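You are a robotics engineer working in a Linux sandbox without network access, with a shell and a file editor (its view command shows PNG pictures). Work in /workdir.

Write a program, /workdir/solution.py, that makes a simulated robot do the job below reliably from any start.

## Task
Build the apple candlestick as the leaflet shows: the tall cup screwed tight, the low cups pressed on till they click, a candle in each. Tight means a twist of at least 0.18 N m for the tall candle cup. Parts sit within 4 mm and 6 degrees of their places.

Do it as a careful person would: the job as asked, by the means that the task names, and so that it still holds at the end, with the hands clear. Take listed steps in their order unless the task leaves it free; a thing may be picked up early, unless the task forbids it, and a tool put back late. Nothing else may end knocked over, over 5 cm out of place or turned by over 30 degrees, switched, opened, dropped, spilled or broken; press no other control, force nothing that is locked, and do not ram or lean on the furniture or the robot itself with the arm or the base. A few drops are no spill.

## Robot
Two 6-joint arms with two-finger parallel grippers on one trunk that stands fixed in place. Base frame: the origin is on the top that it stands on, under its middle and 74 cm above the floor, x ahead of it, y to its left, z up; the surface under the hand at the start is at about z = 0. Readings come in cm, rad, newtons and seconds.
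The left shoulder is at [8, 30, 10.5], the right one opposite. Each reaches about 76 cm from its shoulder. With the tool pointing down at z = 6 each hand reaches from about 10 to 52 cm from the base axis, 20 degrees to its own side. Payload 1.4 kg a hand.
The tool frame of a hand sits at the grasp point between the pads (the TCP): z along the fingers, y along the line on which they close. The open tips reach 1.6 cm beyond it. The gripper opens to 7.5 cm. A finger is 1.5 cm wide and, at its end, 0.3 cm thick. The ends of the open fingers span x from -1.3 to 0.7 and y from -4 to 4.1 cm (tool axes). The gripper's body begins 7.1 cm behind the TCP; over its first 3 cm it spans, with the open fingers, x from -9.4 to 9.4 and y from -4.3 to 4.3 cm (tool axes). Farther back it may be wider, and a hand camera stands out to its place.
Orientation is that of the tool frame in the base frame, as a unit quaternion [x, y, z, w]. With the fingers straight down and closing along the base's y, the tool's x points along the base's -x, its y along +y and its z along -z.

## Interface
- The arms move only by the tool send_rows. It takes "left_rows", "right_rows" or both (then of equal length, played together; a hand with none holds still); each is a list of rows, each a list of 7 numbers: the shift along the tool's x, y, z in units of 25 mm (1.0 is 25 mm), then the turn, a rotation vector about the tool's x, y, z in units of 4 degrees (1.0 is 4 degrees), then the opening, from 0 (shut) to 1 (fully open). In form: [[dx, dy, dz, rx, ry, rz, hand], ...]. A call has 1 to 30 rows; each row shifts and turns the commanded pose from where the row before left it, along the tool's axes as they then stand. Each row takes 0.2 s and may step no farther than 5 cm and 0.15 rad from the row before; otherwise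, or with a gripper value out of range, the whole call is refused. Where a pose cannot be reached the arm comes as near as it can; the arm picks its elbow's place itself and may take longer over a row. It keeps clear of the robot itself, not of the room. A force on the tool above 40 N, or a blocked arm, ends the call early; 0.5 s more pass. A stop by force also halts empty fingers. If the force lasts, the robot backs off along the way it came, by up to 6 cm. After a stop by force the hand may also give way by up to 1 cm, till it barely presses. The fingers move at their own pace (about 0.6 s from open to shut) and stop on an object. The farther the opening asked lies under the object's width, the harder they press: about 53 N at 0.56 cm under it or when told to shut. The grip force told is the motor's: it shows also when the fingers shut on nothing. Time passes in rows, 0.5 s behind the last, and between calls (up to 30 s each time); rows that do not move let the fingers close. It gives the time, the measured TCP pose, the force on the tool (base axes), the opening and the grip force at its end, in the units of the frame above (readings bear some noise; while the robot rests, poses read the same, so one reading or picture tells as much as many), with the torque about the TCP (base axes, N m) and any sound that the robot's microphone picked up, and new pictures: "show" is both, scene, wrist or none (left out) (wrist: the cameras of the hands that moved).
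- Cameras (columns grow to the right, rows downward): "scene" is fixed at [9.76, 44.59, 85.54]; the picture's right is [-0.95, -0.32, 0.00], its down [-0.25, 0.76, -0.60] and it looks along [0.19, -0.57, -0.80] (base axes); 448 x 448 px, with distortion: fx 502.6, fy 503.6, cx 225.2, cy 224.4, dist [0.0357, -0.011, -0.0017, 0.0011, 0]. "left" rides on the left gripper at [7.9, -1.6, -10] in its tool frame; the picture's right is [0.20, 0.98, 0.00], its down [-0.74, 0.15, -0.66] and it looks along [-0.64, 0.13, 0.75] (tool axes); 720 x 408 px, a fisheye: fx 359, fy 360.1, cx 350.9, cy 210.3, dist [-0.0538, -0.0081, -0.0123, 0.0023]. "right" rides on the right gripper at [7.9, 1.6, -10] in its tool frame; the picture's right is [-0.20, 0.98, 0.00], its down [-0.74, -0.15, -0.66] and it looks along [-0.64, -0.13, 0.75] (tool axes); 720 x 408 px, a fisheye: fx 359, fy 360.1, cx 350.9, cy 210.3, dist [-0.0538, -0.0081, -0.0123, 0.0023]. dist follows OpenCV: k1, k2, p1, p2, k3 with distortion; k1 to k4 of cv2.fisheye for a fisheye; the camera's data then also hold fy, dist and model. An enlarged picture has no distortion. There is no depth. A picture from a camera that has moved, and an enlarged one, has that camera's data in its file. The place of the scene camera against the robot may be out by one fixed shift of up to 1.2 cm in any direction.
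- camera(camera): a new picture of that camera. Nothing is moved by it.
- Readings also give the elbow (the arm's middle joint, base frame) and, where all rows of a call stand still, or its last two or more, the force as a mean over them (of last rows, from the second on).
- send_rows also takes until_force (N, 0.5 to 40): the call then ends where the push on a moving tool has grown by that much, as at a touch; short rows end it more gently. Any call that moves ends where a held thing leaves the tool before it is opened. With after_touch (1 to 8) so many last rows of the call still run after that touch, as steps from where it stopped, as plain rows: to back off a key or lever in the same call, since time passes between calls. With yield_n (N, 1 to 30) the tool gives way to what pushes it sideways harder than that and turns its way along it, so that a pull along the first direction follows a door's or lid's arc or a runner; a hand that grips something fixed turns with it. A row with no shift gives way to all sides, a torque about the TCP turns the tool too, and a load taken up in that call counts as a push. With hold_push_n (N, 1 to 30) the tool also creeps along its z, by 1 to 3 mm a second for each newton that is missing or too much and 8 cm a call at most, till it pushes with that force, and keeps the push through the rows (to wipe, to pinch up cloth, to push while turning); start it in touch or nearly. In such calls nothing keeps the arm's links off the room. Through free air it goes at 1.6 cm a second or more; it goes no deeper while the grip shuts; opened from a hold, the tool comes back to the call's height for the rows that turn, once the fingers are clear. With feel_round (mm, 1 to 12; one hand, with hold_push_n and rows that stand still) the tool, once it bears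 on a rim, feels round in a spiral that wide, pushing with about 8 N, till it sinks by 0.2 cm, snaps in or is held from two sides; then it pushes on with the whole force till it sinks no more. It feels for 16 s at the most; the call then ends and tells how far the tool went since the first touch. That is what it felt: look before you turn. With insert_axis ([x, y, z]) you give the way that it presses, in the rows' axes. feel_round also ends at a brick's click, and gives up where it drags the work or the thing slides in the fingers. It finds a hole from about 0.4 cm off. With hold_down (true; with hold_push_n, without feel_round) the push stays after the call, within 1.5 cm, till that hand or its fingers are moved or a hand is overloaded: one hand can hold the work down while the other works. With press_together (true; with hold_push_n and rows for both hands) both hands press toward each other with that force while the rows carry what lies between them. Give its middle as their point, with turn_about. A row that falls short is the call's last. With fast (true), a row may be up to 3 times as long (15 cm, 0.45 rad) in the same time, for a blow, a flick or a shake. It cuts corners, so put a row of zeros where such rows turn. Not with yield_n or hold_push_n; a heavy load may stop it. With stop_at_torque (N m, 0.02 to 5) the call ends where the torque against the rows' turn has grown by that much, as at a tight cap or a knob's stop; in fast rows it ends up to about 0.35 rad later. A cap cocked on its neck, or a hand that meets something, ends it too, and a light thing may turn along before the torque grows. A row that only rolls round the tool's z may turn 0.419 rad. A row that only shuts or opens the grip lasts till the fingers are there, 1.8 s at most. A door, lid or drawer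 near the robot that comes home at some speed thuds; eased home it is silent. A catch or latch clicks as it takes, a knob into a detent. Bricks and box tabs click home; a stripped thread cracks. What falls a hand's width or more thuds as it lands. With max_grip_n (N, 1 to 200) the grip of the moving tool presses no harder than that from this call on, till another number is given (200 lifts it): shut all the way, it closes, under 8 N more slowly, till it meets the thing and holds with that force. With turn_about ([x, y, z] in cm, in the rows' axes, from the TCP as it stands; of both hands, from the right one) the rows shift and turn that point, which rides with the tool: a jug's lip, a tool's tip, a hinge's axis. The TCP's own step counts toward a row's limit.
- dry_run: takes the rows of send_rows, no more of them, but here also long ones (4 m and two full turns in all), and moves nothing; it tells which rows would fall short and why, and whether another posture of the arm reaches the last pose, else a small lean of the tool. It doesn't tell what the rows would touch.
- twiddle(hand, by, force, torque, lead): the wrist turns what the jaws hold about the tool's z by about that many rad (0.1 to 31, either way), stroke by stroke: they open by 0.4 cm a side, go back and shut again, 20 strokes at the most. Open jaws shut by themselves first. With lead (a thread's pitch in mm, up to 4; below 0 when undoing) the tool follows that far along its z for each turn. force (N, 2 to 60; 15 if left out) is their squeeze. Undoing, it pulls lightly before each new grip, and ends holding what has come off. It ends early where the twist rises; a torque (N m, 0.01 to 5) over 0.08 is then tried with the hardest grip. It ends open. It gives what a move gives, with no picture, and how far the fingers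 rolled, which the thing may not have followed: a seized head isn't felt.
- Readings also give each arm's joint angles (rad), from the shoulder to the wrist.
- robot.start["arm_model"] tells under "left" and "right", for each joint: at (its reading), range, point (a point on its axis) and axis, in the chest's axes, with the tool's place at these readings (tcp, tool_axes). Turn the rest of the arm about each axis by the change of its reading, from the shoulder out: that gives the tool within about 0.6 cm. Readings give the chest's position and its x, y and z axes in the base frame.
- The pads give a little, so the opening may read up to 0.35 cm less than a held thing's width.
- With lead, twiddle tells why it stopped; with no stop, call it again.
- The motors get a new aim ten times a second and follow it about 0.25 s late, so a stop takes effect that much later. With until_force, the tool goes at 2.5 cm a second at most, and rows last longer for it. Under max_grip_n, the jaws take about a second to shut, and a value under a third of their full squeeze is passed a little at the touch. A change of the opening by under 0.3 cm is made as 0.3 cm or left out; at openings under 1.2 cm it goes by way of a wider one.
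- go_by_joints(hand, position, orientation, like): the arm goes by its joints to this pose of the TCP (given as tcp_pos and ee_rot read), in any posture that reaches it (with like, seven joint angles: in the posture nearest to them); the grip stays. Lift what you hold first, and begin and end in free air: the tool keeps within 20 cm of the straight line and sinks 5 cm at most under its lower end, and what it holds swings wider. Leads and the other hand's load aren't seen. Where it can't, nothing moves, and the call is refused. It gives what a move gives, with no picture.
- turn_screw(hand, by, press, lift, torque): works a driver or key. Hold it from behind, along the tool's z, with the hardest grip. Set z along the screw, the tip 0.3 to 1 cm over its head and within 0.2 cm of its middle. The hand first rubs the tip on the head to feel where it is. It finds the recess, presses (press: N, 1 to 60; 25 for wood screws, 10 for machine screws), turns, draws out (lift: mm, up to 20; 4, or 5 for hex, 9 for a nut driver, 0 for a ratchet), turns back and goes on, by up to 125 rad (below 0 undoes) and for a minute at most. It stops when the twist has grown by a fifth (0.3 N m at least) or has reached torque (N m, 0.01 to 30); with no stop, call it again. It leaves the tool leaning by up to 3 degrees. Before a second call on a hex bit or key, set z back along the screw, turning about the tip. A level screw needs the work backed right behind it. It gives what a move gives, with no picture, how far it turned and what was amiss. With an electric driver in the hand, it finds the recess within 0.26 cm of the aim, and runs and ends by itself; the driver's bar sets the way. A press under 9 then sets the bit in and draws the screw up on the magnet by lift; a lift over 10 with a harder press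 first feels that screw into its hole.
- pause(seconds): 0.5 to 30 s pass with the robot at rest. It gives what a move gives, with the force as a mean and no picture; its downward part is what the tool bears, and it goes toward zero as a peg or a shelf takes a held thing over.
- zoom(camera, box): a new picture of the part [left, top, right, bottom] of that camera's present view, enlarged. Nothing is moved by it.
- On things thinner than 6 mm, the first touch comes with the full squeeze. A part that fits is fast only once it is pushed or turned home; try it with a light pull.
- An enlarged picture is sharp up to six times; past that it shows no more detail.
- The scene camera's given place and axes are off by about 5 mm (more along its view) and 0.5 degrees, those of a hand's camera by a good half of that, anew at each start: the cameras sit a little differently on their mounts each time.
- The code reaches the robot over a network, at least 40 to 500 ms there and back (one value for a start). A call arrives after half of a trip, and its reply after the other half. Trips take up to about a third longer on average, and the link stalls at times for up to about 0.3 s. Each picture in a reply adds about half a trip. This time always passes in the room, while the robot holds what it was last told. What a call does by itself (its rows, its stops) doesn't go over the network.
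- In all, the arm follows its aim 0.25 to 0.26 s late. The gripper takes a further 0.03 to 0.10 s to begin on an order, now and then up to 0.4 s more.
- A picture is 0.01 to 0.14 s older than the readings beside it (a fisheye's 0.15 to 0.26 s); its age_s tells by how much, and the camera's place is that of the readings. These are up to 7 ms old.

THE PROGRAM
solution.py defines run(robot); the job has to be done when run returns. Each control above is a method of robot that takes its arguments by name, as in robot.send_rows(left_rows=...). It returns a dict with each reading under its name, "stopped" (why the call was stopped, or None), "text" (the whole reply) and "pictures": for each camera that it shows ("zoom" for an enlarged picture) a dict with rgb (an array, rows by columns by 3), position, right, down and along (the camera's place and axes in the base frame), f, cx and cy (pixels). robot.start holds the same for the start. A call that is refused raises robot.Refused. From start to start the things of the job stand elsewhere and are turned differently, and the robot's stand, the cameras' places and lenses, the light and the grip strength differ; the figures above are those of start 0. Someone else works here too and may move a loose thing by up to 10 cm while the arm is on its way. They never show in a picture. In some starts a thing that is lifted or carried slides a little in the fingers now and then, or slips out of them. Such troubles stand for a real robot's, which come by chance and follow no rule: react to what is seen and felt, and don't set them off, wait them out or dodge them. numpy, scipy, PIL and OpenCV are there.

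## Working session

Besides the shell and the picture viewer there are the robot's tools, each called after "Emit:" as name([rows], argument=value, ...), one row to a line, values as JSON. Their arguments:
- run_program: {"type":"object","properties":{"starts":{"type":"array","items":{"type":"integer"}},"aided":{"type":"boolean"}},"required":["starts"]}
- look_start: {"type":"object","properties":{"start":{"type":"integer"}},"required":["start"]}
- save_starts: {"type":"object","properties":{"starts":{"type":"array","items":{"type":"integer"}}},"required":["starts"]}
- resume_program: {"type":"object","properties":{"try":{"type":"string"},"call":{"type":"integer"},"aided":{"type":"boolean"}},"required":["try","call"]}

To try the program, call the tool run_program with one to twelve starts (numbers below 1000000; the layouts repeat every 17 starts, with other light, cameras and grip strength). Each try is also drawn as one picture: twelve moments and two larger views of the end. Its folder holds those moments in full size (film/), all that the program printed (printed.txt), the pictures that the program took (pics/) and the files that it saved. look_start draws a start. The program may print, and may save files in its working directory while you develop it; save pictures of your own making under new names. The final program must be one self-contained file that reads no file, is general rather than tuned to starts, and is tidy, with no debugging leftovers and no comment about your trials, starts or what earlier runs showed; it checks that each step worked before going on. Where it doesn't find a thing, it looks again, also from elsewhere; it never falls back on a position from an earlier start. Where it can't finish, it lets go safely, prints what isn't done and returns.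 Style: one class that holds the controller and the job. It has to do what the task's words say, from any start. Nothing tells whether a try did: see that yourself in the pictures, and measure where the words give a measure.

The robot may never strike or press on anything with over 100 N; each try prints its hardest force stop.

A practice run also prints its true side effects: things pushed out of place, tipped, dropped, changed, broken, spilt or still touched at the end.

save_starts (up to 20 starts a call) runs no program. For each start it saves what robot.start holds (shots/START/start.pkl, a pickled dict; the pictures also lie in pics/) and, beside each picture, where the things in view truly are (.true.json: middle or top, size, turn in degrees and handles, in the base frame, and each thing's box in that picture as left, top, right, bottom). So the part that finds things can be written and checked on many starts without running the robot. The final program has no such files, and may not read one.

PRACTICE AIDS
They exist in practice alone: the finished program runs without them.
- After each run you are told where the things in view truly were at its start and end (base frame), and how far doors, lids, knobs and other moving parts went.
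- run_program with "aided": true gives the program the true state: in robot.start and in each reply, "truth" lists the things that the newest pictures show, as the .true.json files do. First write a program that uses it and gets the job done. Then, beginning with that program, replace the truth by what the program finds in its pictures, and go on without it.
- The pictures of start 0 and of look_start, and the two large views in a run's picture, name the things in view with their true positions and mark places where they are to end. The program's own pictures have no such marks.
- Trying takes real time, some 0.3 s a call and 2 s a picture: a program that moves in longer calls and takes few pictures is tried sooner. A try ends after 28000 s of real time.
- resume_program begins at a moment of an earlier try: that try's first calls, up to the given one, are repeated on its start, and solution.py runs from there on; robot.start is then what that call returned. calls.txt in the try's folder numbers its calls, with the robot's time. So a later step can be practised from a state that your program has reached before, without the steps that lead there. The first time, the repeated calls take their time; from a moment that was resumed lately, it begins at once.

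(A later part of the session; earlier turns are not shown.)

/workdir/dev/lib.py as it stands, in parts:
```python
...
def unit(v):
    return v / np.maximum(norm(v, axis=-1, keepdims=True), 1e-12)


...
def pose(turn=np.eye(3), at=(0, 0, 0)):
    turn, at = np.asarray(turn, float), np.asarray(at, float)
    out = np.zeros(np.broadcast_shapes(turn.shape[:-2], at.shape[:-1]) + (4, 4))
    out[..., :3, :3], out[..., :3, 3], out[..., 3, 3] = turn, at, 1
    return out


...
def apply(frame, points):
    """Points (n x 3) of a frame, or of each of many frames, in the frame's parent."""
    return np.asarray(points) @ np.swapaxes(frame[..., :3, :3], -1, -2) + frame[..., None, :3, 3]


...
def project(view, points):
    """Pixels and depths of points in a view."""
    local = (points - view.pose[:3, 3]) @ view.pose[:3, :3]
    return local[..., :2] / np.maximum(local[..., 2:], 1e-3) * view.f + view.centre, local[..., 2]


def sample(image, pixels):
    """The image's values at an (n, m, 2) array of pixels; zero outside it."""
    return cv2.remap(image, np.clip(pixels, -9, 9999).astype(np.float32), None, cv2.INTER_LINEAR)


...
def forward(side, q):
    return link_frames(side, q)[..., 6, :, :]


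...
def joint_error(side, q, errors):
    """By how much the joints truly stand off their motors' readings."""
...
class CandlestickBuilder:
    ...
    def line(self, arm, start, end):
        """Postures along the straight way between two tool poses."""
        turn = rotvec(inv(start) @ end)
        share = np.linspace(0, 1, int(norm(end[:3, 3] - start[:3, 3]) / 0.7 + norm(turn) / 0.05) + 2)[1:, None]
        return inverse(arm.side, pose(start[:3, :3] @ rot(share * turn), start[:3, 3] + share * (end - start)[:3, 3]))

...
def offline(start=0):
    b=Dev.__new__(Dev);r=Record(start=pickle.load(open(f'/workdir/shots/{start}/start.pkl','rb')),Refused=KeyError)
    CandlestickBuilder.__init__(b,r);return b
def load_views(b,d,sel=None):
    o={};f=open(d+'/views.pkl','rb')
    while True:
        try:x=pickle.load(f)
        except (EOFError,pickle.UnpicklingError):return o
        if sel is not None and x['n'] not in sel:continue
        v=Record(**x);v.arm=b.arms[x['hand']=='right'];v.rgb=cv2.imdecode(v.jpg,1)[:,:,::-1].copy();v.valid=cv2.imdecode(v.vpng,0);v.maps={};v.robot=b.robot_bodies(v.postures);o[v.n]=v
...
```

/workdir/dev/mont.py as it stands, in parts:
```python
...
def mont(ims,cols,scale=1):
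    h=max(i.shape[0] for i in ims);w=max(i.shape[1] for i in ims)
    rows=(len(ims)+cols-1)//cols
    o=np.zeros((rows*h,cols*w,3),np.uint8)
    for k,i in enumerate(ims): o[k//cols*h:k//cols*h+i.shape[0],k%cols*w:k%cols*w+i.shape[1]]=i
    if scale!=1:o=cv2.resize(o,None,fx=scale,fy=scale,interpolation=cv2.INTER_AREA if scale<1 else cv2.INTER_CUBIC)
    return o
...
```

```bash
cd /workdir; cat src/60_planning.py dev/harness.py dev/t1.py dev/t2.py dev/build.py dev/show.py
```

```text
    # ------------------------------------------------------------ keeping clear

    def obstacles(self, arm, ignore=(), partner=True):
        """What the arm has to keep clear of, with or without the other arm."""
        other = self.other(arm)
        solids = self.furniture + (self.arm_solids(other, other.q, other.width) if partner else [])
        for part in self.parts:
            if part.pose is not None and not any(part is each for each in (arm.held, *ignore)):
                solids = solids + moved(part.shape.solids, part.pose)
        return solids

    def hand_balls(self, arm, width, load=None):
        """Balls round the fingers, the camera and a load, in the tool's frame."""
        finger = FINGER_BALLS + [0, width / 2, 0, 0]
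        camera = np.c_[apply(arm.mount, CAMERA_BALLS[:, :3]), CAMERA_BALLS[:, 3]]
        return np.vstack([finger, finger * [1, -1, 1, 1], camera] + ([] if load is None else [load]))

    def load_balls(self, part, grip):
        return None if part is None else np.c_[apply(grip, part.shape.skin), np.zeros(len(part.shape.skin))]

    def clearance(self, arm, q, solids, width=None, load=None):
        """For each posture, the least gap between the arm and the solids or its own upper arm."""
        frames = link_frames(arm.side, np.reshape(q, (-1, 6)))
        hand = self.hand_balls(arm, arm.width if width is None else width, load)
        links = ARM_BALLS[:, 0].astype(int)
        centres = np.concatenate([apply(frames[:, links], ARM_BALLS[:, None, 1:4])[:, :, 0],
                                  apply(frames[:, 6], hand[:, :3])], 1)
        radii = np.r_[ARM_BALLS[:, 4], hand[:, 3]]
        gap = (distance(centres, solids) - radii).min(1)
        outer = np.r_[links >= 4, np.ones(len(hand), bool)]
        for link, solid in ARM_SOLIDS:
            if link < 2:
                local = apply(inv(frames[:, link]), centres[:, outer])
                gap = np.minimum(gap, (distance(local, [solid]) - radii[outer]).min(1) - 0.7)
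        return gap

    def reachable(self, arm, q, room=0.04):
        return joint_room(q - arm.errors[:6]) > room

    def route(self, arm, goal):
        """A short way through joint space that keeps clear of everything, or None."""
        solids, load = self.obstacles(arm), self.load_balls(arm.held, arm.grip)
        ends, weight = np.array([arm.q, goal]), np.array([35, 35, 30, 18, 15, 10])
        end_gaps = self.clearance(arm, ends, solids, load=load)

        def free(q, want):
            away = norm((q[:, None] - ends) * weight, axis=2)
            need = np.minimum(want, (np.minimum(end_gaps, 0.6) - 0.15 + 0.12 * away).min(1))
            return self.clearance(arm, q, solids, load=load) > need

        for count, spread, want in ((0, 0, 2.0), (120, 0.3, 2.0), (300, 0.5, 1.3), (500, 0.7, 0.8)):
            share = np.clip(self.random.uniform(-0.3, 1.3, (count, 1)), 0, 1)
            nodes = ends[0] + share * (ends[1] - ends[0])
            nodes += (self.mirrored(arm, PARK) - nodes) * self.random.uniform(0, 1.4 * spread, (count, 1))
            nodes += self.random.normal(0, spread, (count, 6)) * self.random.uniform(0.1, 1, (count, 1))
            nodes = np.vstack([ends, nodes[self.reachable(arm, nodes)]])
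            nodes = nodes[free(nodes, want + 0.3)]
            length = norm((nodes[:, None] - nodes) * weight, axis=2) + 1e-3
            checked = set()
            for _ in range(250):
                before = dijkstra(length, indices=1, return_predecessors=True)[1]
                if before[0] < 0:
                    break
                way = [0]
                while way[-1] != 1:
                    way.append(before[way[-1]])
                for a, b in set(zip(way, way[1:])) - checked:
                    if free(np.linspace(nodes[a], nodes[b], int(length[a, b]) + 3), want).all():
                        checked.add((a, b))
                    else:
                        length[a, b] = length[b, a] = 0
                if checked >= set(zip(way, way[1:])):
                    return nodes[way[1:]]
        return None

    def travel(self, arm, goal, rest=2):
        path = self.route(arm, goal)
        if path is None:
            raise Setback(f"no clear way for the {arm.name} arm")
        self.follow(arm, path, pace=0.8 if arm.held else 1.0, rest=rest)

    def park(self, arm):
        if abs(arm.q - self.mirrored(arm, PARK)).max() > 0.05:
            self.travel(arm, self.mirrored(arm, PARK), rest=0)

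    def line(self, arm, start, end):
        """Postures along the straight way between two tool poses."""
        turn = rotvec(inv(start) @ end)
        share = np.linspace(0, 1, int(norm(end[:3, 3] - start[:3, 3]) / 0.7 + norm(turn) / 0.05) + 2)[1:, None]
        return inverse(arm.side, pose(start[:3, :3] @ rot(share * turn), start[:3, 3] + share * (end - start)[:3, 3]))

    def glide(self, arm, end, pace=0.35, rest=1):
        path = self.line(arm, arm.tool, end)
        if not self.reachable(arm, path, -0.015).all():
            raise Setback(f"the {arm.name} arm can't go straight there")
        self.follow(arm, path, pace, rest)

    def list_lookouts(self, arm):
        """Many postures of the arm, each with its camera's pose, to choose views from."""
        q = self.mirrored(arm, self.random.uniform([-1.0, -1.3, -0.85, -0.5, -1.4, -1.95],
                                                   [2.2, 1.2, 1.3, 1.55, 1.4, 1.95], (300000, 6)))
        q = q[self.reachable(arm, q, 0.06)]
        tools = np.concatenate([forward(arm.side, chunk) for chunk in np.array_split(q, 30)])
        keep = (tools[:, 2, 3] > 4) & (tools[:, 2, 3] < 45) & (tools[:, 0, 3] > 2)
        arm.lookouts = q[keep], tools[keep] @ camera_mount(arm.mount, arm.errors)

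    def viewpoint(self, arm, targets, dislike, ignore=(), extra=()):
        """The best clear posture from which the arm's camera sees all target points, with its cost.

        dislike(directions, distances) rates lines of sight, given from the targets to the camera.
        """
        q, cameras = arm.lookouts
        offset = cameras[:, :3, 3] - targets.mean(0)
        ray = -np.einsum("ni,nij->nj", unit(offset), cameras[:, :3, :3])
        usable = np.flatnonzero((ray[:, 2] > 0.84) & (ray[:, 1] > -0.40) & (ray[:, 1] < 0.05))
        cost = dislike(unit(offset[usable]), norm(offset[usable], axis=1)) + 0.1 * norm(q[usable] - arm.q, axis=1)
        solids, screens = self.obstacles(arm) + list(extra), self.obstacles(arm, ignore)
        load = self.load_balls(arm.held, arm.grip)
        for batch in np.array_split(np.argsort(cost)[:1200], 12):
            if not len(batch):
                break
            for k in batch[self.clearance(arm, q[usable[batch]], solids, load=load) > 2.3]:
                own = self.arm_solids(arm, q[usable[k]], arm.width, camera=False)
                eye = cameras[usable[k], :3, 3]
                if not (hidden(eye, targets, own, 0.5).any() or hidden(eye, targets, screens).any()):
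                    return q[usable[k]], cost[k]
        return None, np.inf

import pickle,time,traceback,os,sys
np.set_printoptions(precision=2,suppress=True,linewidth=200)
def _f(x):
    if isinstance(x,(float,np.floating)):return f'{x:.2f}'
    if isinstance(x,(tuple,list)):return '('+' '.join(_f(y) for y in x)+')'
    return str(x)
class Proxy:
    def __init__(s,robot,owner,n=0): s.r=robot;s.o=owner;s.n=n;s.Refused=robot.Refused;s.start=robot.start;s.clock=0;s.truth=robot.start.get('truth')
    def __getattr__(s,name):
        f=getattr(s.r,name)
        def g(**k):
            s.n+=1
            r=f(**k);s.clock=r.get('clock',s.clock);s.truth=r.get('truth',s.truth)
            for t in r['text'].split('\n'):
                if not t.startswith(('left_','right_','chest','clock','taken')) and 'joints allow' not in t and 'times; it has' not in t: s.o.note('  TEXT',t)
            return r
        return g
class Dev(CandlestickBuilder):
    out=None;nview=0
    def __init__(s,robot):
        s.t0=time.time();s.out=open('log.txt','w',buffering=1);s.vf=open('views.pkl','wb')
        if not {'left','right'}<=set(robot.start.get('pictures',{})): robot.start['pictures']=pickle.load(open('/workdir/shots/0/start.pkl','rb'))['pictures']
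        super().__init__(Proxy(robot,s))
    def note(s,*a):
        if s.out is None: print(*map(_f,a))
        else: print(f'[{s.robot.n} {s.robot.clock:.0f}s {time.time()-s.t0:.0f}r]',*map(_f,a),file=s.out)
    def make_view(s,*a):
        v=super().make_view(*a)
        if s.out is not None:
            v.n=s.robot.n
            d={k:x for k,x in vars(v).items() if k not in('arm','robot','maps','rgb','valid')};d['hand']=v.arm.name
            d['jpg']=cv2.imencode('.jpg',v.rgb[:,:,::-1],[cv2.IMWRITE_JPEG_QUALITY,96,cv2.IMWRITE_JPEG_SAMPLING_FACTOR,cv2.IMWRITE_JPEG_SAMPLING_FACTOR_444])[1];d['vpng']=cv2.imencode('.png',v.valid)[1]
            d['parts']=[(p.kind,p.pose.copy()) for p in s.parts if p.pose is not None]
            pickle.dump(d,s.vf);s.vf.flush()
        return v
def offline(start=0):
    b=Dev.__new__(Dev);r=Record(start=pickle.load(open(f'/workdir/shots/{start}/start.pkl','rb')),Refused=KeyError)
    CandlestickBuilder.__init__(b,r);return b
def load_views(b,d,sel=None):
    o={};f=open(d+'/views.pkl','rb')
    while True:
        try:x=pickle.load(f)
        except (EOFError,pickle.UnpicklingError):return o
        if sel is not None and x['n'] not in sel:continue
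        v=Record(**x);v.arm=b.arms[x['hand']=='right'];v.rgb=cv2.imdecode(v.jpg,1)[:,:,::-1].copy();v.valid=cv2.imdecode(v.vpng,0);v.maps={};v.robot=b.robot_bodies(v.postures);o[v.n]=v
def guarded(b,f):
    try:f()
    except Exception:
        b.note(traceback.format_exc());print(traceback.format_exc()[-600:])
    b.out.close();b.vf.close()
def run(robot):
    b=Dev(robot)
    def job():
        b.note(os.getcwd(),os.path.exists('/workdir/NOTES.md'))
        L,R=b.arms;V=[]
        for a in b.arms:
            b.follow(a,[inverse(a.side,pose(leaning(0,20*DEG),[39,30*a.side,20])),b.mirrored(a,PARK)]);b.set_opening(a,0)
        for a in b.arms:
            for q in SURVEY:
                b.follow(a,b.mirrored(a,q),rest=3);V.append(b.wide_view(a))
            b.follow(a,b.mirrored(a,PARK))
        b.note(b.calibrate(V));pickle.dump([a.errors for a in b.arms],open('err.pkl','wb'))
        b.follow(L,inverse(1,pose(leaning(-70*DEG,25*DEG),[30,6,27])))
        for hd,ln,rl,g in [(20,45,0,7.5),(20,45,0,0),(20,65,90,7.5),(20,65,90,3),(20,65,45,7.5),(20,65,-45,7.5),(20,65,-90,7.5),(75,60,0,7.5),(100,80,0,7.5),(100,80,0,0),(-20,45,0,7.5)]:
            R.opening=g/7.5;b.follow(R,inverse(-1,pose(leaning(hd*DEG,ln*DEG,rl*DEG),[40,-14,24])),rest=5)
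            b.close_view(L,apply(R.tool,[[0,0,-5]])[0],12);b.close_view(R,R.tool[:3,3],6.5)
        b.wide_view(L)
        for T in (pose(leaning(50*DEG,38*DEG),[33,-8,22]),pose(leaning(10*DEG,38*DEG),[38,-14,17])):
            goal=inverse(-1,T);up=inverse(-1,shifted(T,1.5*Z))-goal;far=np.sign(up)*np.maximum(abs(up),1.0*DEG)
            for name,d in (('lift',up),('wig',far),('direct',0*up)):
                b.follow(R,inverse(-1,shifted(T,[-2,-2,4])));bias=np.zeros(6)
                for k in range(6):
                    if name!='direct':b.follow(R,[goal+bias+d,goal+bias],pace=0.25)
                    else:b.follow(R,goal,pace=0.25)
                    b.note(name,R.tool[:3,3]-T[:3,3],(R.q-goal)/DEG);bias+=(goal-R.q)*(1 if k==0 else 0.6)
                b.follow(R,inverse(-1,shifted(T,-0.5*Z)),pace=0.25);b.note(' down',R.tool[:3,3]-T[:3,3])
    guarded(b,job)
def run(robot):
    b=Dev(robot);b.robot.n=62
    def job():
        L,R=b.arms
        for a,e in zip(b.arms,pickle.load(open('/workdir/runs/007_start6/err.pkl','rb'))):a.errors=e;b.update_arm(a);b.list_lookouts(a);a.opening=0
        b.furniture=[box([-30,-80,-9],[90,80,0]),box([52,-20,0],[75,35,27])]+moved([turned([(8,0),(8,60)])],pose(at=[-3,0,0]))
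        import json
        th=json.load(open('/workdir/shots/6/pics/000_scene.true.json'))['things']
        for t in th:
            s=np.array(t['size'])/2
            if 'foot' in t['name']:sol=[turned([(7,-7.9),(7,-6)]),turned([(1,-7),(1,7.9)])]
            elif 'board' in t['name']:sol=[box(-s,s*[1,1,-.2])]
            else:sol=[box(-s,s)]
            b.parts.append(Record(kind=t['name'],pose=pose(spin(Z,t['yaw']*DEG),t['centre']),shape=Record(solids=sol)))
        def see(a,p,rad,az,el,ign,tag,dist=20):
            p=np.array(p,float);d=spin(Z,az*DEG)@spin(-Y,el*DEG)@X
            q,c=b.viewpoint(a,p+np.r_[np.eye(3),-np.eye(3)[:2]]*rad*0.5,lambda D,n:3*angle_between(D,d)+4*abs(D[:,2]-d[2])+abs(n-dist)/15,[b.parts[i] for i in ign]+[b.parts[-1]])
            if q is None:return b.note('no view',tag)
            try:b.travel(a,q,rest=3)
            except Setback as e:return b.note(e)
            v=b.close_view(a,p,rad);b.note(tag,c,v.pose[:3,3]-p)
        P=[p.pose[:3,3] for p in b.parts]
        for az,el in((180,0),(135,0),(90,30),(135,80)):see(L,P[0]+[0,0,6.5],2.5,az,el,[0],'tip')
        see(L,P[0]-[0,0,6],8,150,15,[0],'foot',25)
        for az,el in((180,15),(90,85)):see(L,P[4]+[0,3,0],5.5,az,el,[4],'arm')
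        see(L,P[2],11,150,70,[2],'long',30)
        for az,el in((90,20),(0,80),(-90,20)):see(L,P[3],3.5,az,el,[3],'yellow')
        see(L,P[1],3.5,-30,15,[1],'red');b.park(L)
        for az in(180,-90,90):see(R,P[10],3.3,az,15,[10],'tall')
        for az,el in((180,20),(-90,20),(-135,80)):see(R,P[13],3,az,el,[13],'low107')
        for az,el in((0,20),(90,20),(0,80)):see(R,P[14],3,az,el,[14],'low54')
        see(R,P[11],3,180,10,[11],'low');see(R,P[7],6,-110,10,[7],'candle');see(R,P[7],4,-110,80,[7],'candle')
        b.park(R)
        for hd,ln,rl,g,az,el in [(0,45,0,7.5,90,0),(0,45,0,0,90,0),(20,65,90,7.5,110,0),(20,65,-90,7.5,110,0),(20,65,-90,2.5,110,0),(20,65,-90,0,110,0),(80,85,0,7.5,80,0),(20,55,-45,7.5,90,20)]:
            b.set_opening(R,g)
            try:
                q=inverse(-1,pose(leaning(hd*DEG,ln*DEG,rl*DEG),[38,-16,24]))
                if b.clearance(R,q,b.obstacles(R))[0]<2:b.park(L)
                b.travel(R,q)
                p=apply(R.tool,[[-1,0,-5]])[0];d=spin(Z,az*DEG)@spin(-Y,el*DEG)@X;u=np.cross(d,Z)
                ob=b.obstacles;b.obstacles=lambda a,ig=None:ob(a) if ig is None else []
                q,c=b.viewpoint(L,p+7*np.array([u,-u,Z,-Z,0*Z]),lambda D,n:4*angle_between(D,d)+abs(n-32)/10);del b.obstacles
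                b.travel(L,q,rest=3);b.close_view(L,p,10);b.note('grip',c)
            except Setback as e:b.note(e)
    guarded(b,job)
"""build.py [devfile]: src/* (+ dev/harness.py + devfile) -> solution.py ; always writes dev/lib.py (src + harness)"""
import sys,glob,re
src=''.join(open(f).read() for f in sorted(glob.glob('/workdir/src/*.py')))
lib=src+'\n'+open('/workdir/dev/harness.py').read()
open('/workdir/dev/lib.py','w').write(lib)
if len(sys.argv)>1 and sys.argv[1]=='lib': pass
elif len(sys.argv)>1: open('/workdir/solution.py','w').write(lib+'\n'+open(sys.argv[1]).read())
else:
    out=''.join(l for l in src.splitlines(True) if not l.strip().startswith('self.note('))
    compile(out,'s','exec');open('/workdir/solution.py','w').write(out.rstrip()+'\n')
"""show.py dir cols scale [n...]: montage of logged views, turned upright"""
import sys;sys.path.insert(0,'/workdir/dev')
from lib import *
from mont import mont
def upright(v,a,size=720):
    up=v.pose[:3,:3].T@Z;ang=np.degrees(np.arctan2(up[0],-up[1]))
    M=cv2.getRotationMatrix2D((a.shape[1]/2,a.shape[0]/2),ang,size/max(a.shape[:2]));M[:,2]+=[size/2-a.shape[1]/2,size/2-a.shape[0]/2]
    a=cv2.warpAffine(a,M,(size,size));cv2.putText(a,f'{v.n}{v.hand[0]}',(10,50),0,1.6,(255,0,255),4);return a
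if __name__=='__main__':
    b=offline();V=load_views(b,sys.argv[1],[int(x) for x in sys.argv[4:]] or None)
    cv2.imwrite('/workdir/pics/m.png',mont([upright(v,v.rgb[:,:,::-1].copy()) for v in V.values()],int(sys.argv[2]),float(sys.argv[3])))
```

```bash
cd /workdir; cat dev/mont.py; python3 dev/show.py runs/010_start6 4 0.5 135 139 144 149 153 157 162 166; python3 - <<'E'
import json
t=json.load(open('/workdir/shots/6/pics/000_scene.true.json'))
for x in t['things']: print({k:v for k,v in x.items() if k!='box'})
print([k for k in t if k!='things'])
E
```

```text
import sys,cv2,numpy as np
def mont(ims,cols,scale=1):
    h=max(i.shape[0] for i in ims);w=max(i.shape[1] for i in ims)
    rows=(len(ims)+cols-1)//cols
    o=np.zeros((rows*h,cols*w,3),np.uint8)
    for k,i in enumerate(ims): o[k//cols*h:k//cols*h+i.shape[0],k%cols*w:k%cols*w+i.shape[1]]=i
    if scale!=1:o=cv2.resize(o,None,fx=scale,fy=scale,interpolation=cv2.INTER_AREA if scale<1 else cv2.INTER_CUBIC)
    return o
if __name__=='__main__':
    cv2.imwrite('/workdir/pics/m.png',mont([cv2.imread(f) for f in sys.argv[3:]],int(sys.argv[1]),float(sys.argv[2])))
{'name': 'candlestick foot', 'centre': [34.0, 6.5, 9.1], 'size': [14.0, 14.0, 15.7], 'yaw': 85.0, 'tilt': 0, 'foot_top_z': [1.2, 16.9]}
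{'name': 'red apple bead', 'centre': [14.7, 22.1, 2.3], 'size': [5.4, 5.4, 4.6], 'yaw': -104.0, 'tilt': 180, 'foot_top_z': [0.0, 4.6]}
{'name': 'long candle arm', 'centre': [45.5, 29.7, 2.5], 'size': [21.2, 2.8, 2.5], 'yaw': 89.0, 'tilt': 0, 'foot_top_z': [1.2, 3.7]}
{'name': 'yellow apple bead', 'centre': [27.9, 44.0, 2.7], 'size': [5.4, 5.4, 4.6], 'yaw': -178.0, 'tilt': 103, 'foot_top_z': [-0.9, 6.3]}
{'name': 'short candle arm', 'centre': [37.5, 27.0, 2.5], 'size': [16.0, 2.8, 2.5], 'yaw': -90.0, 'tilt': 0, 'foot_top_z': [1.2, 3.7]}
{'name': 'short candle', 'centre': [38.5, -7.0, 6.2], 'size': [2.0, 2.0, 10.0], 'yaw': -90.0, 'tilt': 0, 'foot_top_z': [1.2, 11.2]}
{'name': 'short candle', 'centre': [38.5, -12.5, 6.2], 'size': [2.0, 2.0, 10.0], 'yaw': -90.0, 'tilt': 0, 'foot_top_z': [1.2, 11.2]}
{'name': 'short candle', 'centre': [38.5, -18.0, 6.2], 'size': [2.0, 2.0, 10.0], 'yaw': -90.0, 'tilt': 0, 'foot_top_z': [1.2, 11.2]}
{'name': 'short candle', 'centre': [44.5, -9.7, 6.2], 'size': [2.0, 2.0, 10.0], 'yaw': -90.0, 'tilt': 0, 'foot_top_z': [1.2, 11.2]}
{'name': 'short candle', 'centre': [44.5, -15.2, 6.2], 'size': [2.0, 2.0, 10.0], 'yaw': -90.0, 'tilt': 0, 'foot_top_z': [1.2, 11.2]}
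{'name': 'tall candle cup', 'centre': [31.6, -12.6, 2.9], 'size': [3.7, 3.7, 5.1], 'yaw': -75.0, 'tilt': 75, 'foot_top_z': [0.5, 5.4]}
{'name': 'low candle cup', 'centre': [33.0, -4.5, 2.9], 'size': [3.7, 3.7, 3.4], 'yaw': -90.0, 'tilt': 0, 'foot_top_z': [1.2, 4.6]}
{'name': 'low candle cup', 'centre': [44.7, -4.5, 2.9], 'size': [3.7, 3.7, 3.4], 'yaw': -177.0, 'tilt': 0, 'foot_top_z': [1.2, 4.6]}
{'name': 'low candle cup', 'centre': [52.2, -17.4, 1.7], 'size': [3.7, 3.7, 3.4], 'yaw': 2.0, 'tilt': 107, 'foot_top_z': [-0.6, 3.9]}
{'name': 'low candle cup', 'centre': [25.1, -26.7, 1.8], 'size': [3.7, 3.7, 3.4], 'yaw': 177.0, 'tilt': 54, 'foot_top_z': [-0.9, 4.6]}
{'name': 'candlestick work board', 'centre': [36.0, 7.0, 1.5], 'size': [64.0, 26.0, 3.0], 'yaw': -90.0, 'tilt': 0, 'foot_top_z': [0.0, 3.0]}
['time_s']
```

View /workdir/pics/m.png

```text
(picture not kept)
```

```bash
cd /workdir; cat > dev/rect.py <<'E'
import sys;sys.path.insert(0,'/workdir/dev')
from lib import *
from mont import mont
def setup(d='runs/010_start6',err='runs/007_start6/err.pkl',sel=None,start=6):
    b=offline(start)
    for a,e in zip(b.arms,pickle.load(open('/workdir/'+err,'rb'))):a.errors=e
    return b,load_views(b,'/workdir/'+d,sel)
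def rect(v,o,u,w,ur,wr,ppc,step=1):
    U,W=np.meshgrid(np.arange(ur[0],ur[1],1/ppc),np.arange(wr[1],wr[0],-1/ppc))
    P=o+U[...,None]*u+W[...,None]*w
    im=sample(v.rgb,project(v,P)[0])[:,:,::-1].copy()
    ov=im.copy()
    for x in np.arange(np.ceil(ur[0]/step)*step,ur[1],step):
        c=int((x-ur[0])*ppc);cv2.line(ov,(c,0),(c,9999),(255,255,0) if abs(x)>1e-6 else (0,0,255),1);cv2.putText(im,f'{x:g}',(c+1,12),0,.4,(255,0,255),1);cv2.putText(ov,f'{x:g}',(c+1,12),0,.4,(255,0,255),1)
    for x in np.arange(np.ceil(wr[0]/step)*step,wr[1],step):
        c=int((wr[1]-x)*ppc);cv2.line(ov,(0,c),(9999,c),(255,255,0) if abs(x)>1e-6 else (0,0,255),1);cv2.putText(im,f'{x:g}',(0,c-1),0,.4,(255,0,255),1);cv2.putText(ov,f'{x:g}',(0,c-1),0,.4,(255,0,255),1)
    return cv2.addWeighted(im,.65,ov,.35,0)
E
python3 - <<'E'
import sys;sys.path.insert(0,'/workdir/dev')
from rect import *
b,V=setup()
R=b.arms[1];ims=[]
def tool(v):
    m=v.postures[1][0];return forward(-1,m+joint_error(-1,m,R.errors))
for n in (135,139,144,149,153,157,162,166):
    T=tool(V[n]);print(n,apply(inv(T),[V[n].pose[:3,3]]),V[n].postures[1][1])
v=V[139];T=tool(v);v.rgb=(255*(v.rgb/255)**.6).astype(np.uint8);ims.append(rect(v,T[:3,3],T[:3,0],T[:3,2],(-12,8),(-16,3),36))
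v=V[144];T=tool(v);v.rgb=(255*(v.rgb/255)**.6).astype(np.uint8);ims.append(rect(v,T[:3,3],T[:3,1],T[:3,2],(-10,10),(-16,3),36))
cv2.imwrite('pics/m.png',mont(ims,2))
E
```

```text
135 [[ 1.36 31.9  -4.63]] 7.5
139 [[ 1.42 31.97 -5.26]] 0.0
144 [[31.77  0.63 -4.48]] 7.5
149 [[-31.55  -0.77  -4.41]] 7.5
153 [[-31.82  -0.9   -4.85]] 2.52
157 [[-31.75  -0.82  -4.56]] 0.0
162 [[-2.43 -0.49 29.14]] 7.5
166 [[-33.72   9.02  -0.64]] 7.5
```

View /workdir/pics/m.png

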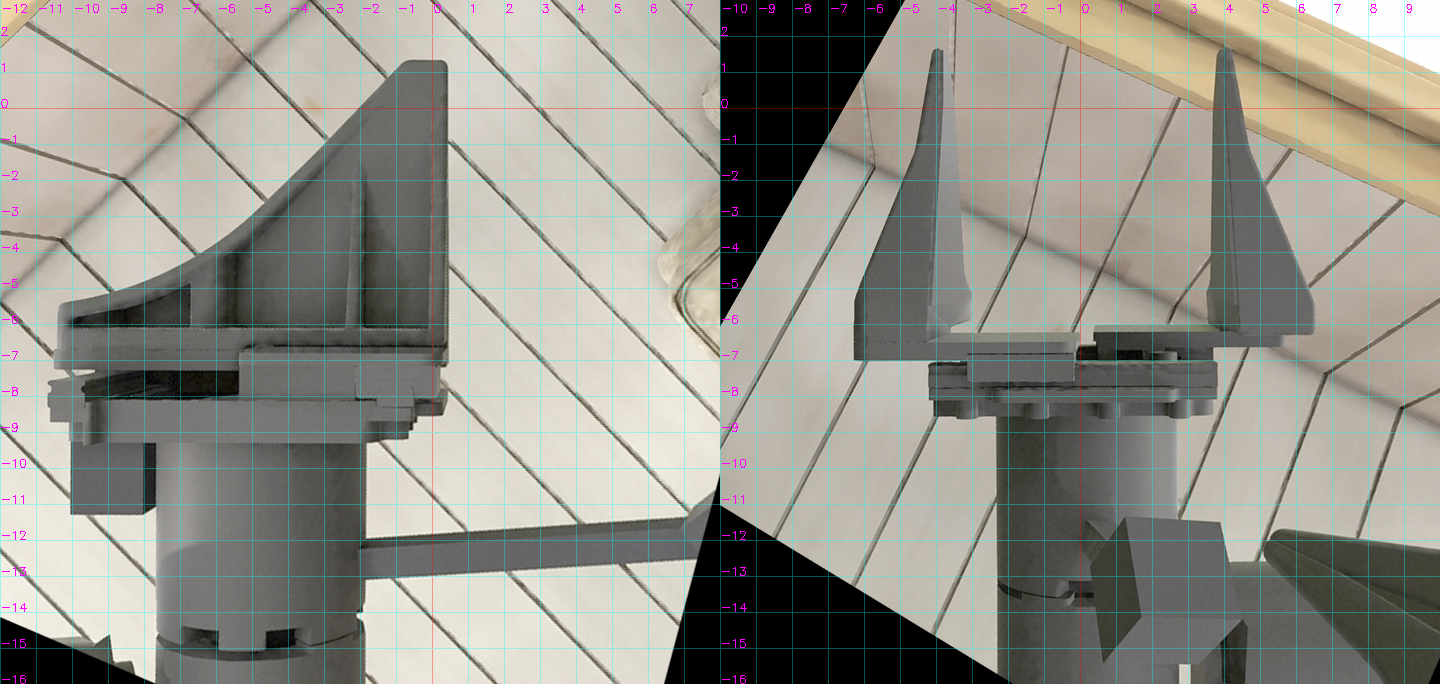

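```bash
cd /workdir
python3 dev/show.py runs/010_start6 5 0.45 66 69 72 75 78 80 83 89 95 97 102 106 110 113 116 119 122 126 128 86
```

```text
(no output)
```

View /workdir/pics/m.png

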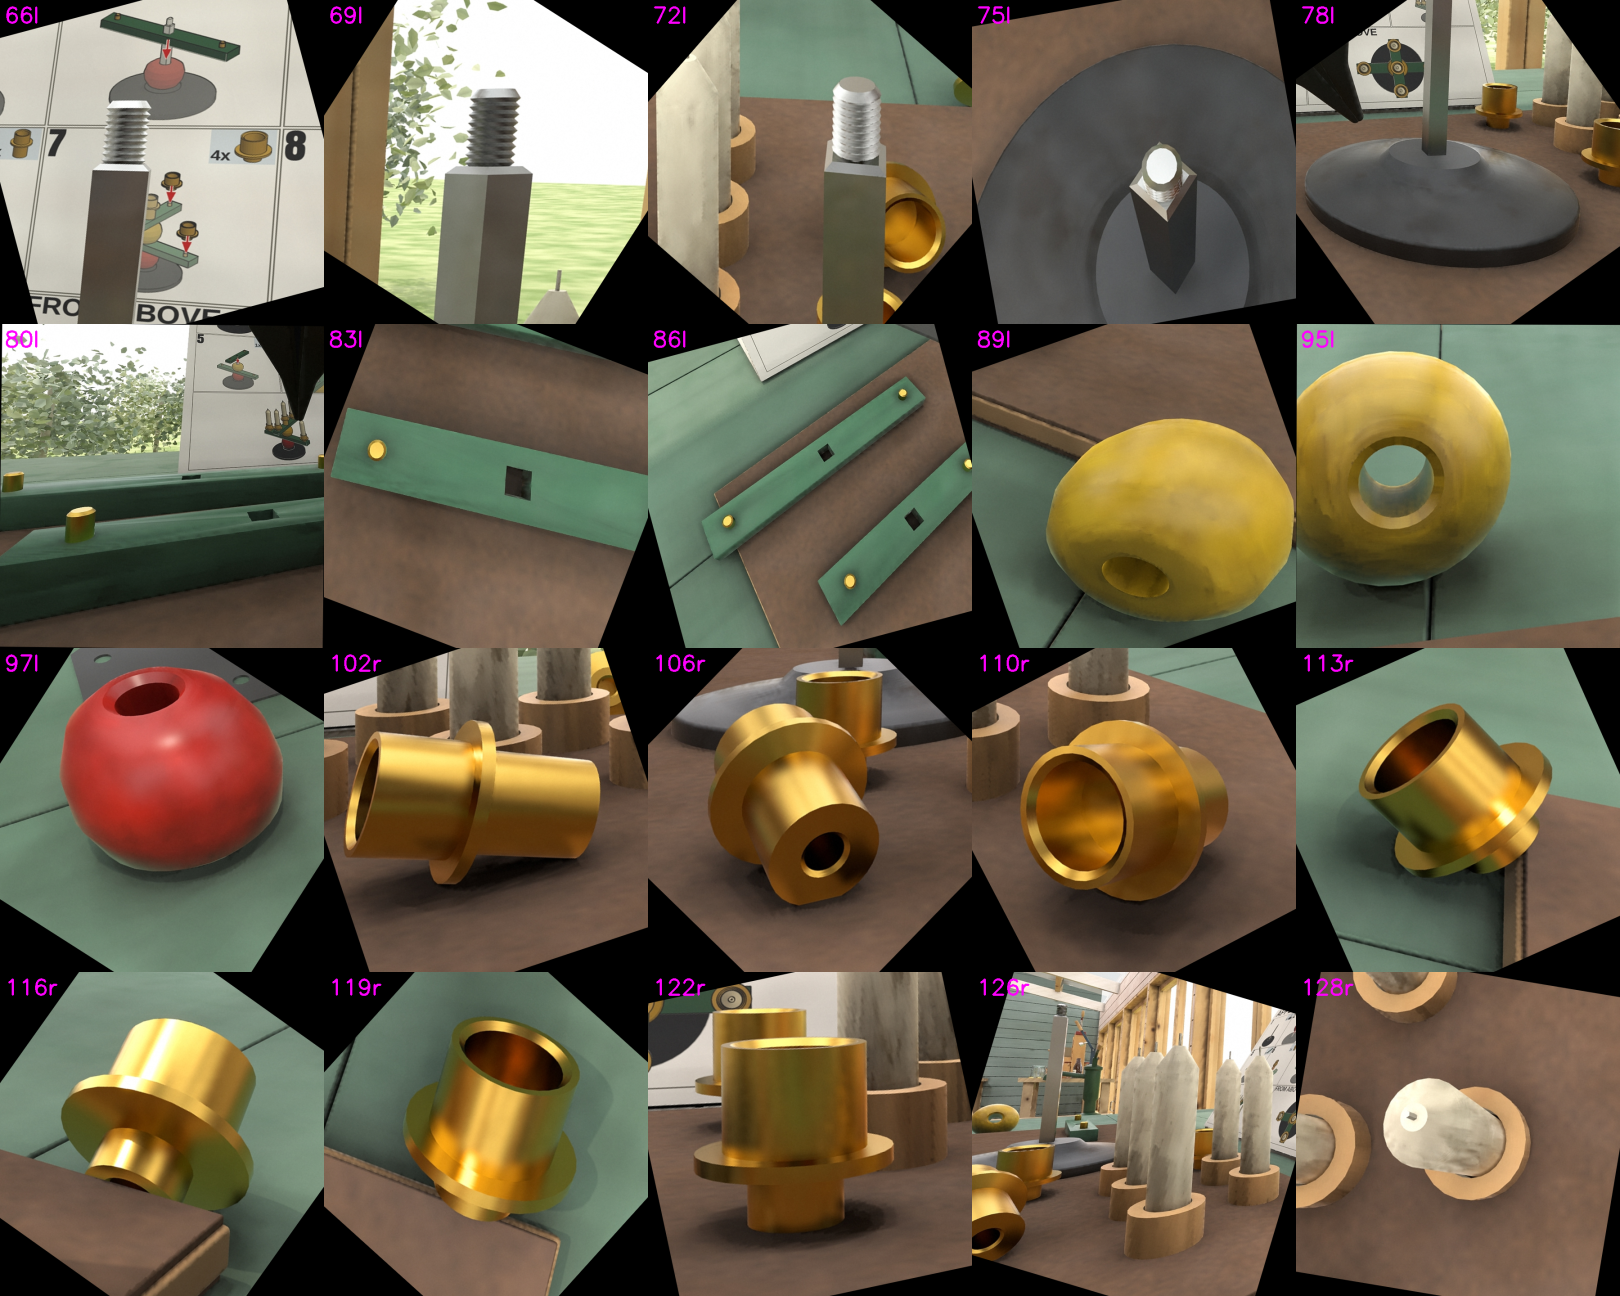

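```bash
cd /workdir; python3 - <<'E'
import sys,json;sys.path.insert(0,'/workdir/dev')
from rect import *
S={}
for s in range(17):
    for t in json.load(open(f'shots/{s}/pics/000_scene.true.json'))['things']:S.setdefault(t['name'],set()).add(tuple(t['size']))
print(S)
b,V=setup()
def side(n,o,ur,wr,ppc,axis=Z,step=.5):
    v=V[n];o=np.array(o,float);u=unit(np.cross(o-v.pose[:3,3],axis));return rect(v,o,u,axis,ur,wr,ppc,step)
ims=[side(66,[34,6.5,1.2],(-1.5,1.5),(13.3,16.3),160),side(122,[33,-4.5,1.2],(-2.4,2.4),(-.6,4.2),100),
 side(97,[14.7,22.1,0],(-3.2,3.2),(-.8,5.6),75),side(126,[38.5,-18,1.2],(-6,6),(-1,11),40,step=1),side(78,[34,6.5,1.2],(-1.6,8),(-3,6.6),50,step=1),
 rect(V[83],np.array([37.5,27,2.9]),X,Y,(-2,7.6),(-1,8.6),50,.5)]
cv2.imwrite('pics/m.png',mont(ims,3))
E
```

```text
{'candlestick foot': {(14.0, 14.0, 15.7)}, 'red apple bead': {(5.4, 5.4, 4.6)}, 'long candle arm': {(21.2, 2.8, 2.5)}, 'yellow apple bead': {(5.4, 5.4, 4.6)}, 'short candle arm': {(16.0, 2.8, 2.5)}, 'short candle': {(2.0, 2.0, 10.0)}, 'tall candle cup': {(3.7, 3.7, 5.1)}, 'low candle cup': {(3.7, 3.7, 3.4)}, 'candlestick work board': {(64.0, 26.0, 3.0)}, 'candlestick leaflet': {(42.0, 19.3, 26.5)}}
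```

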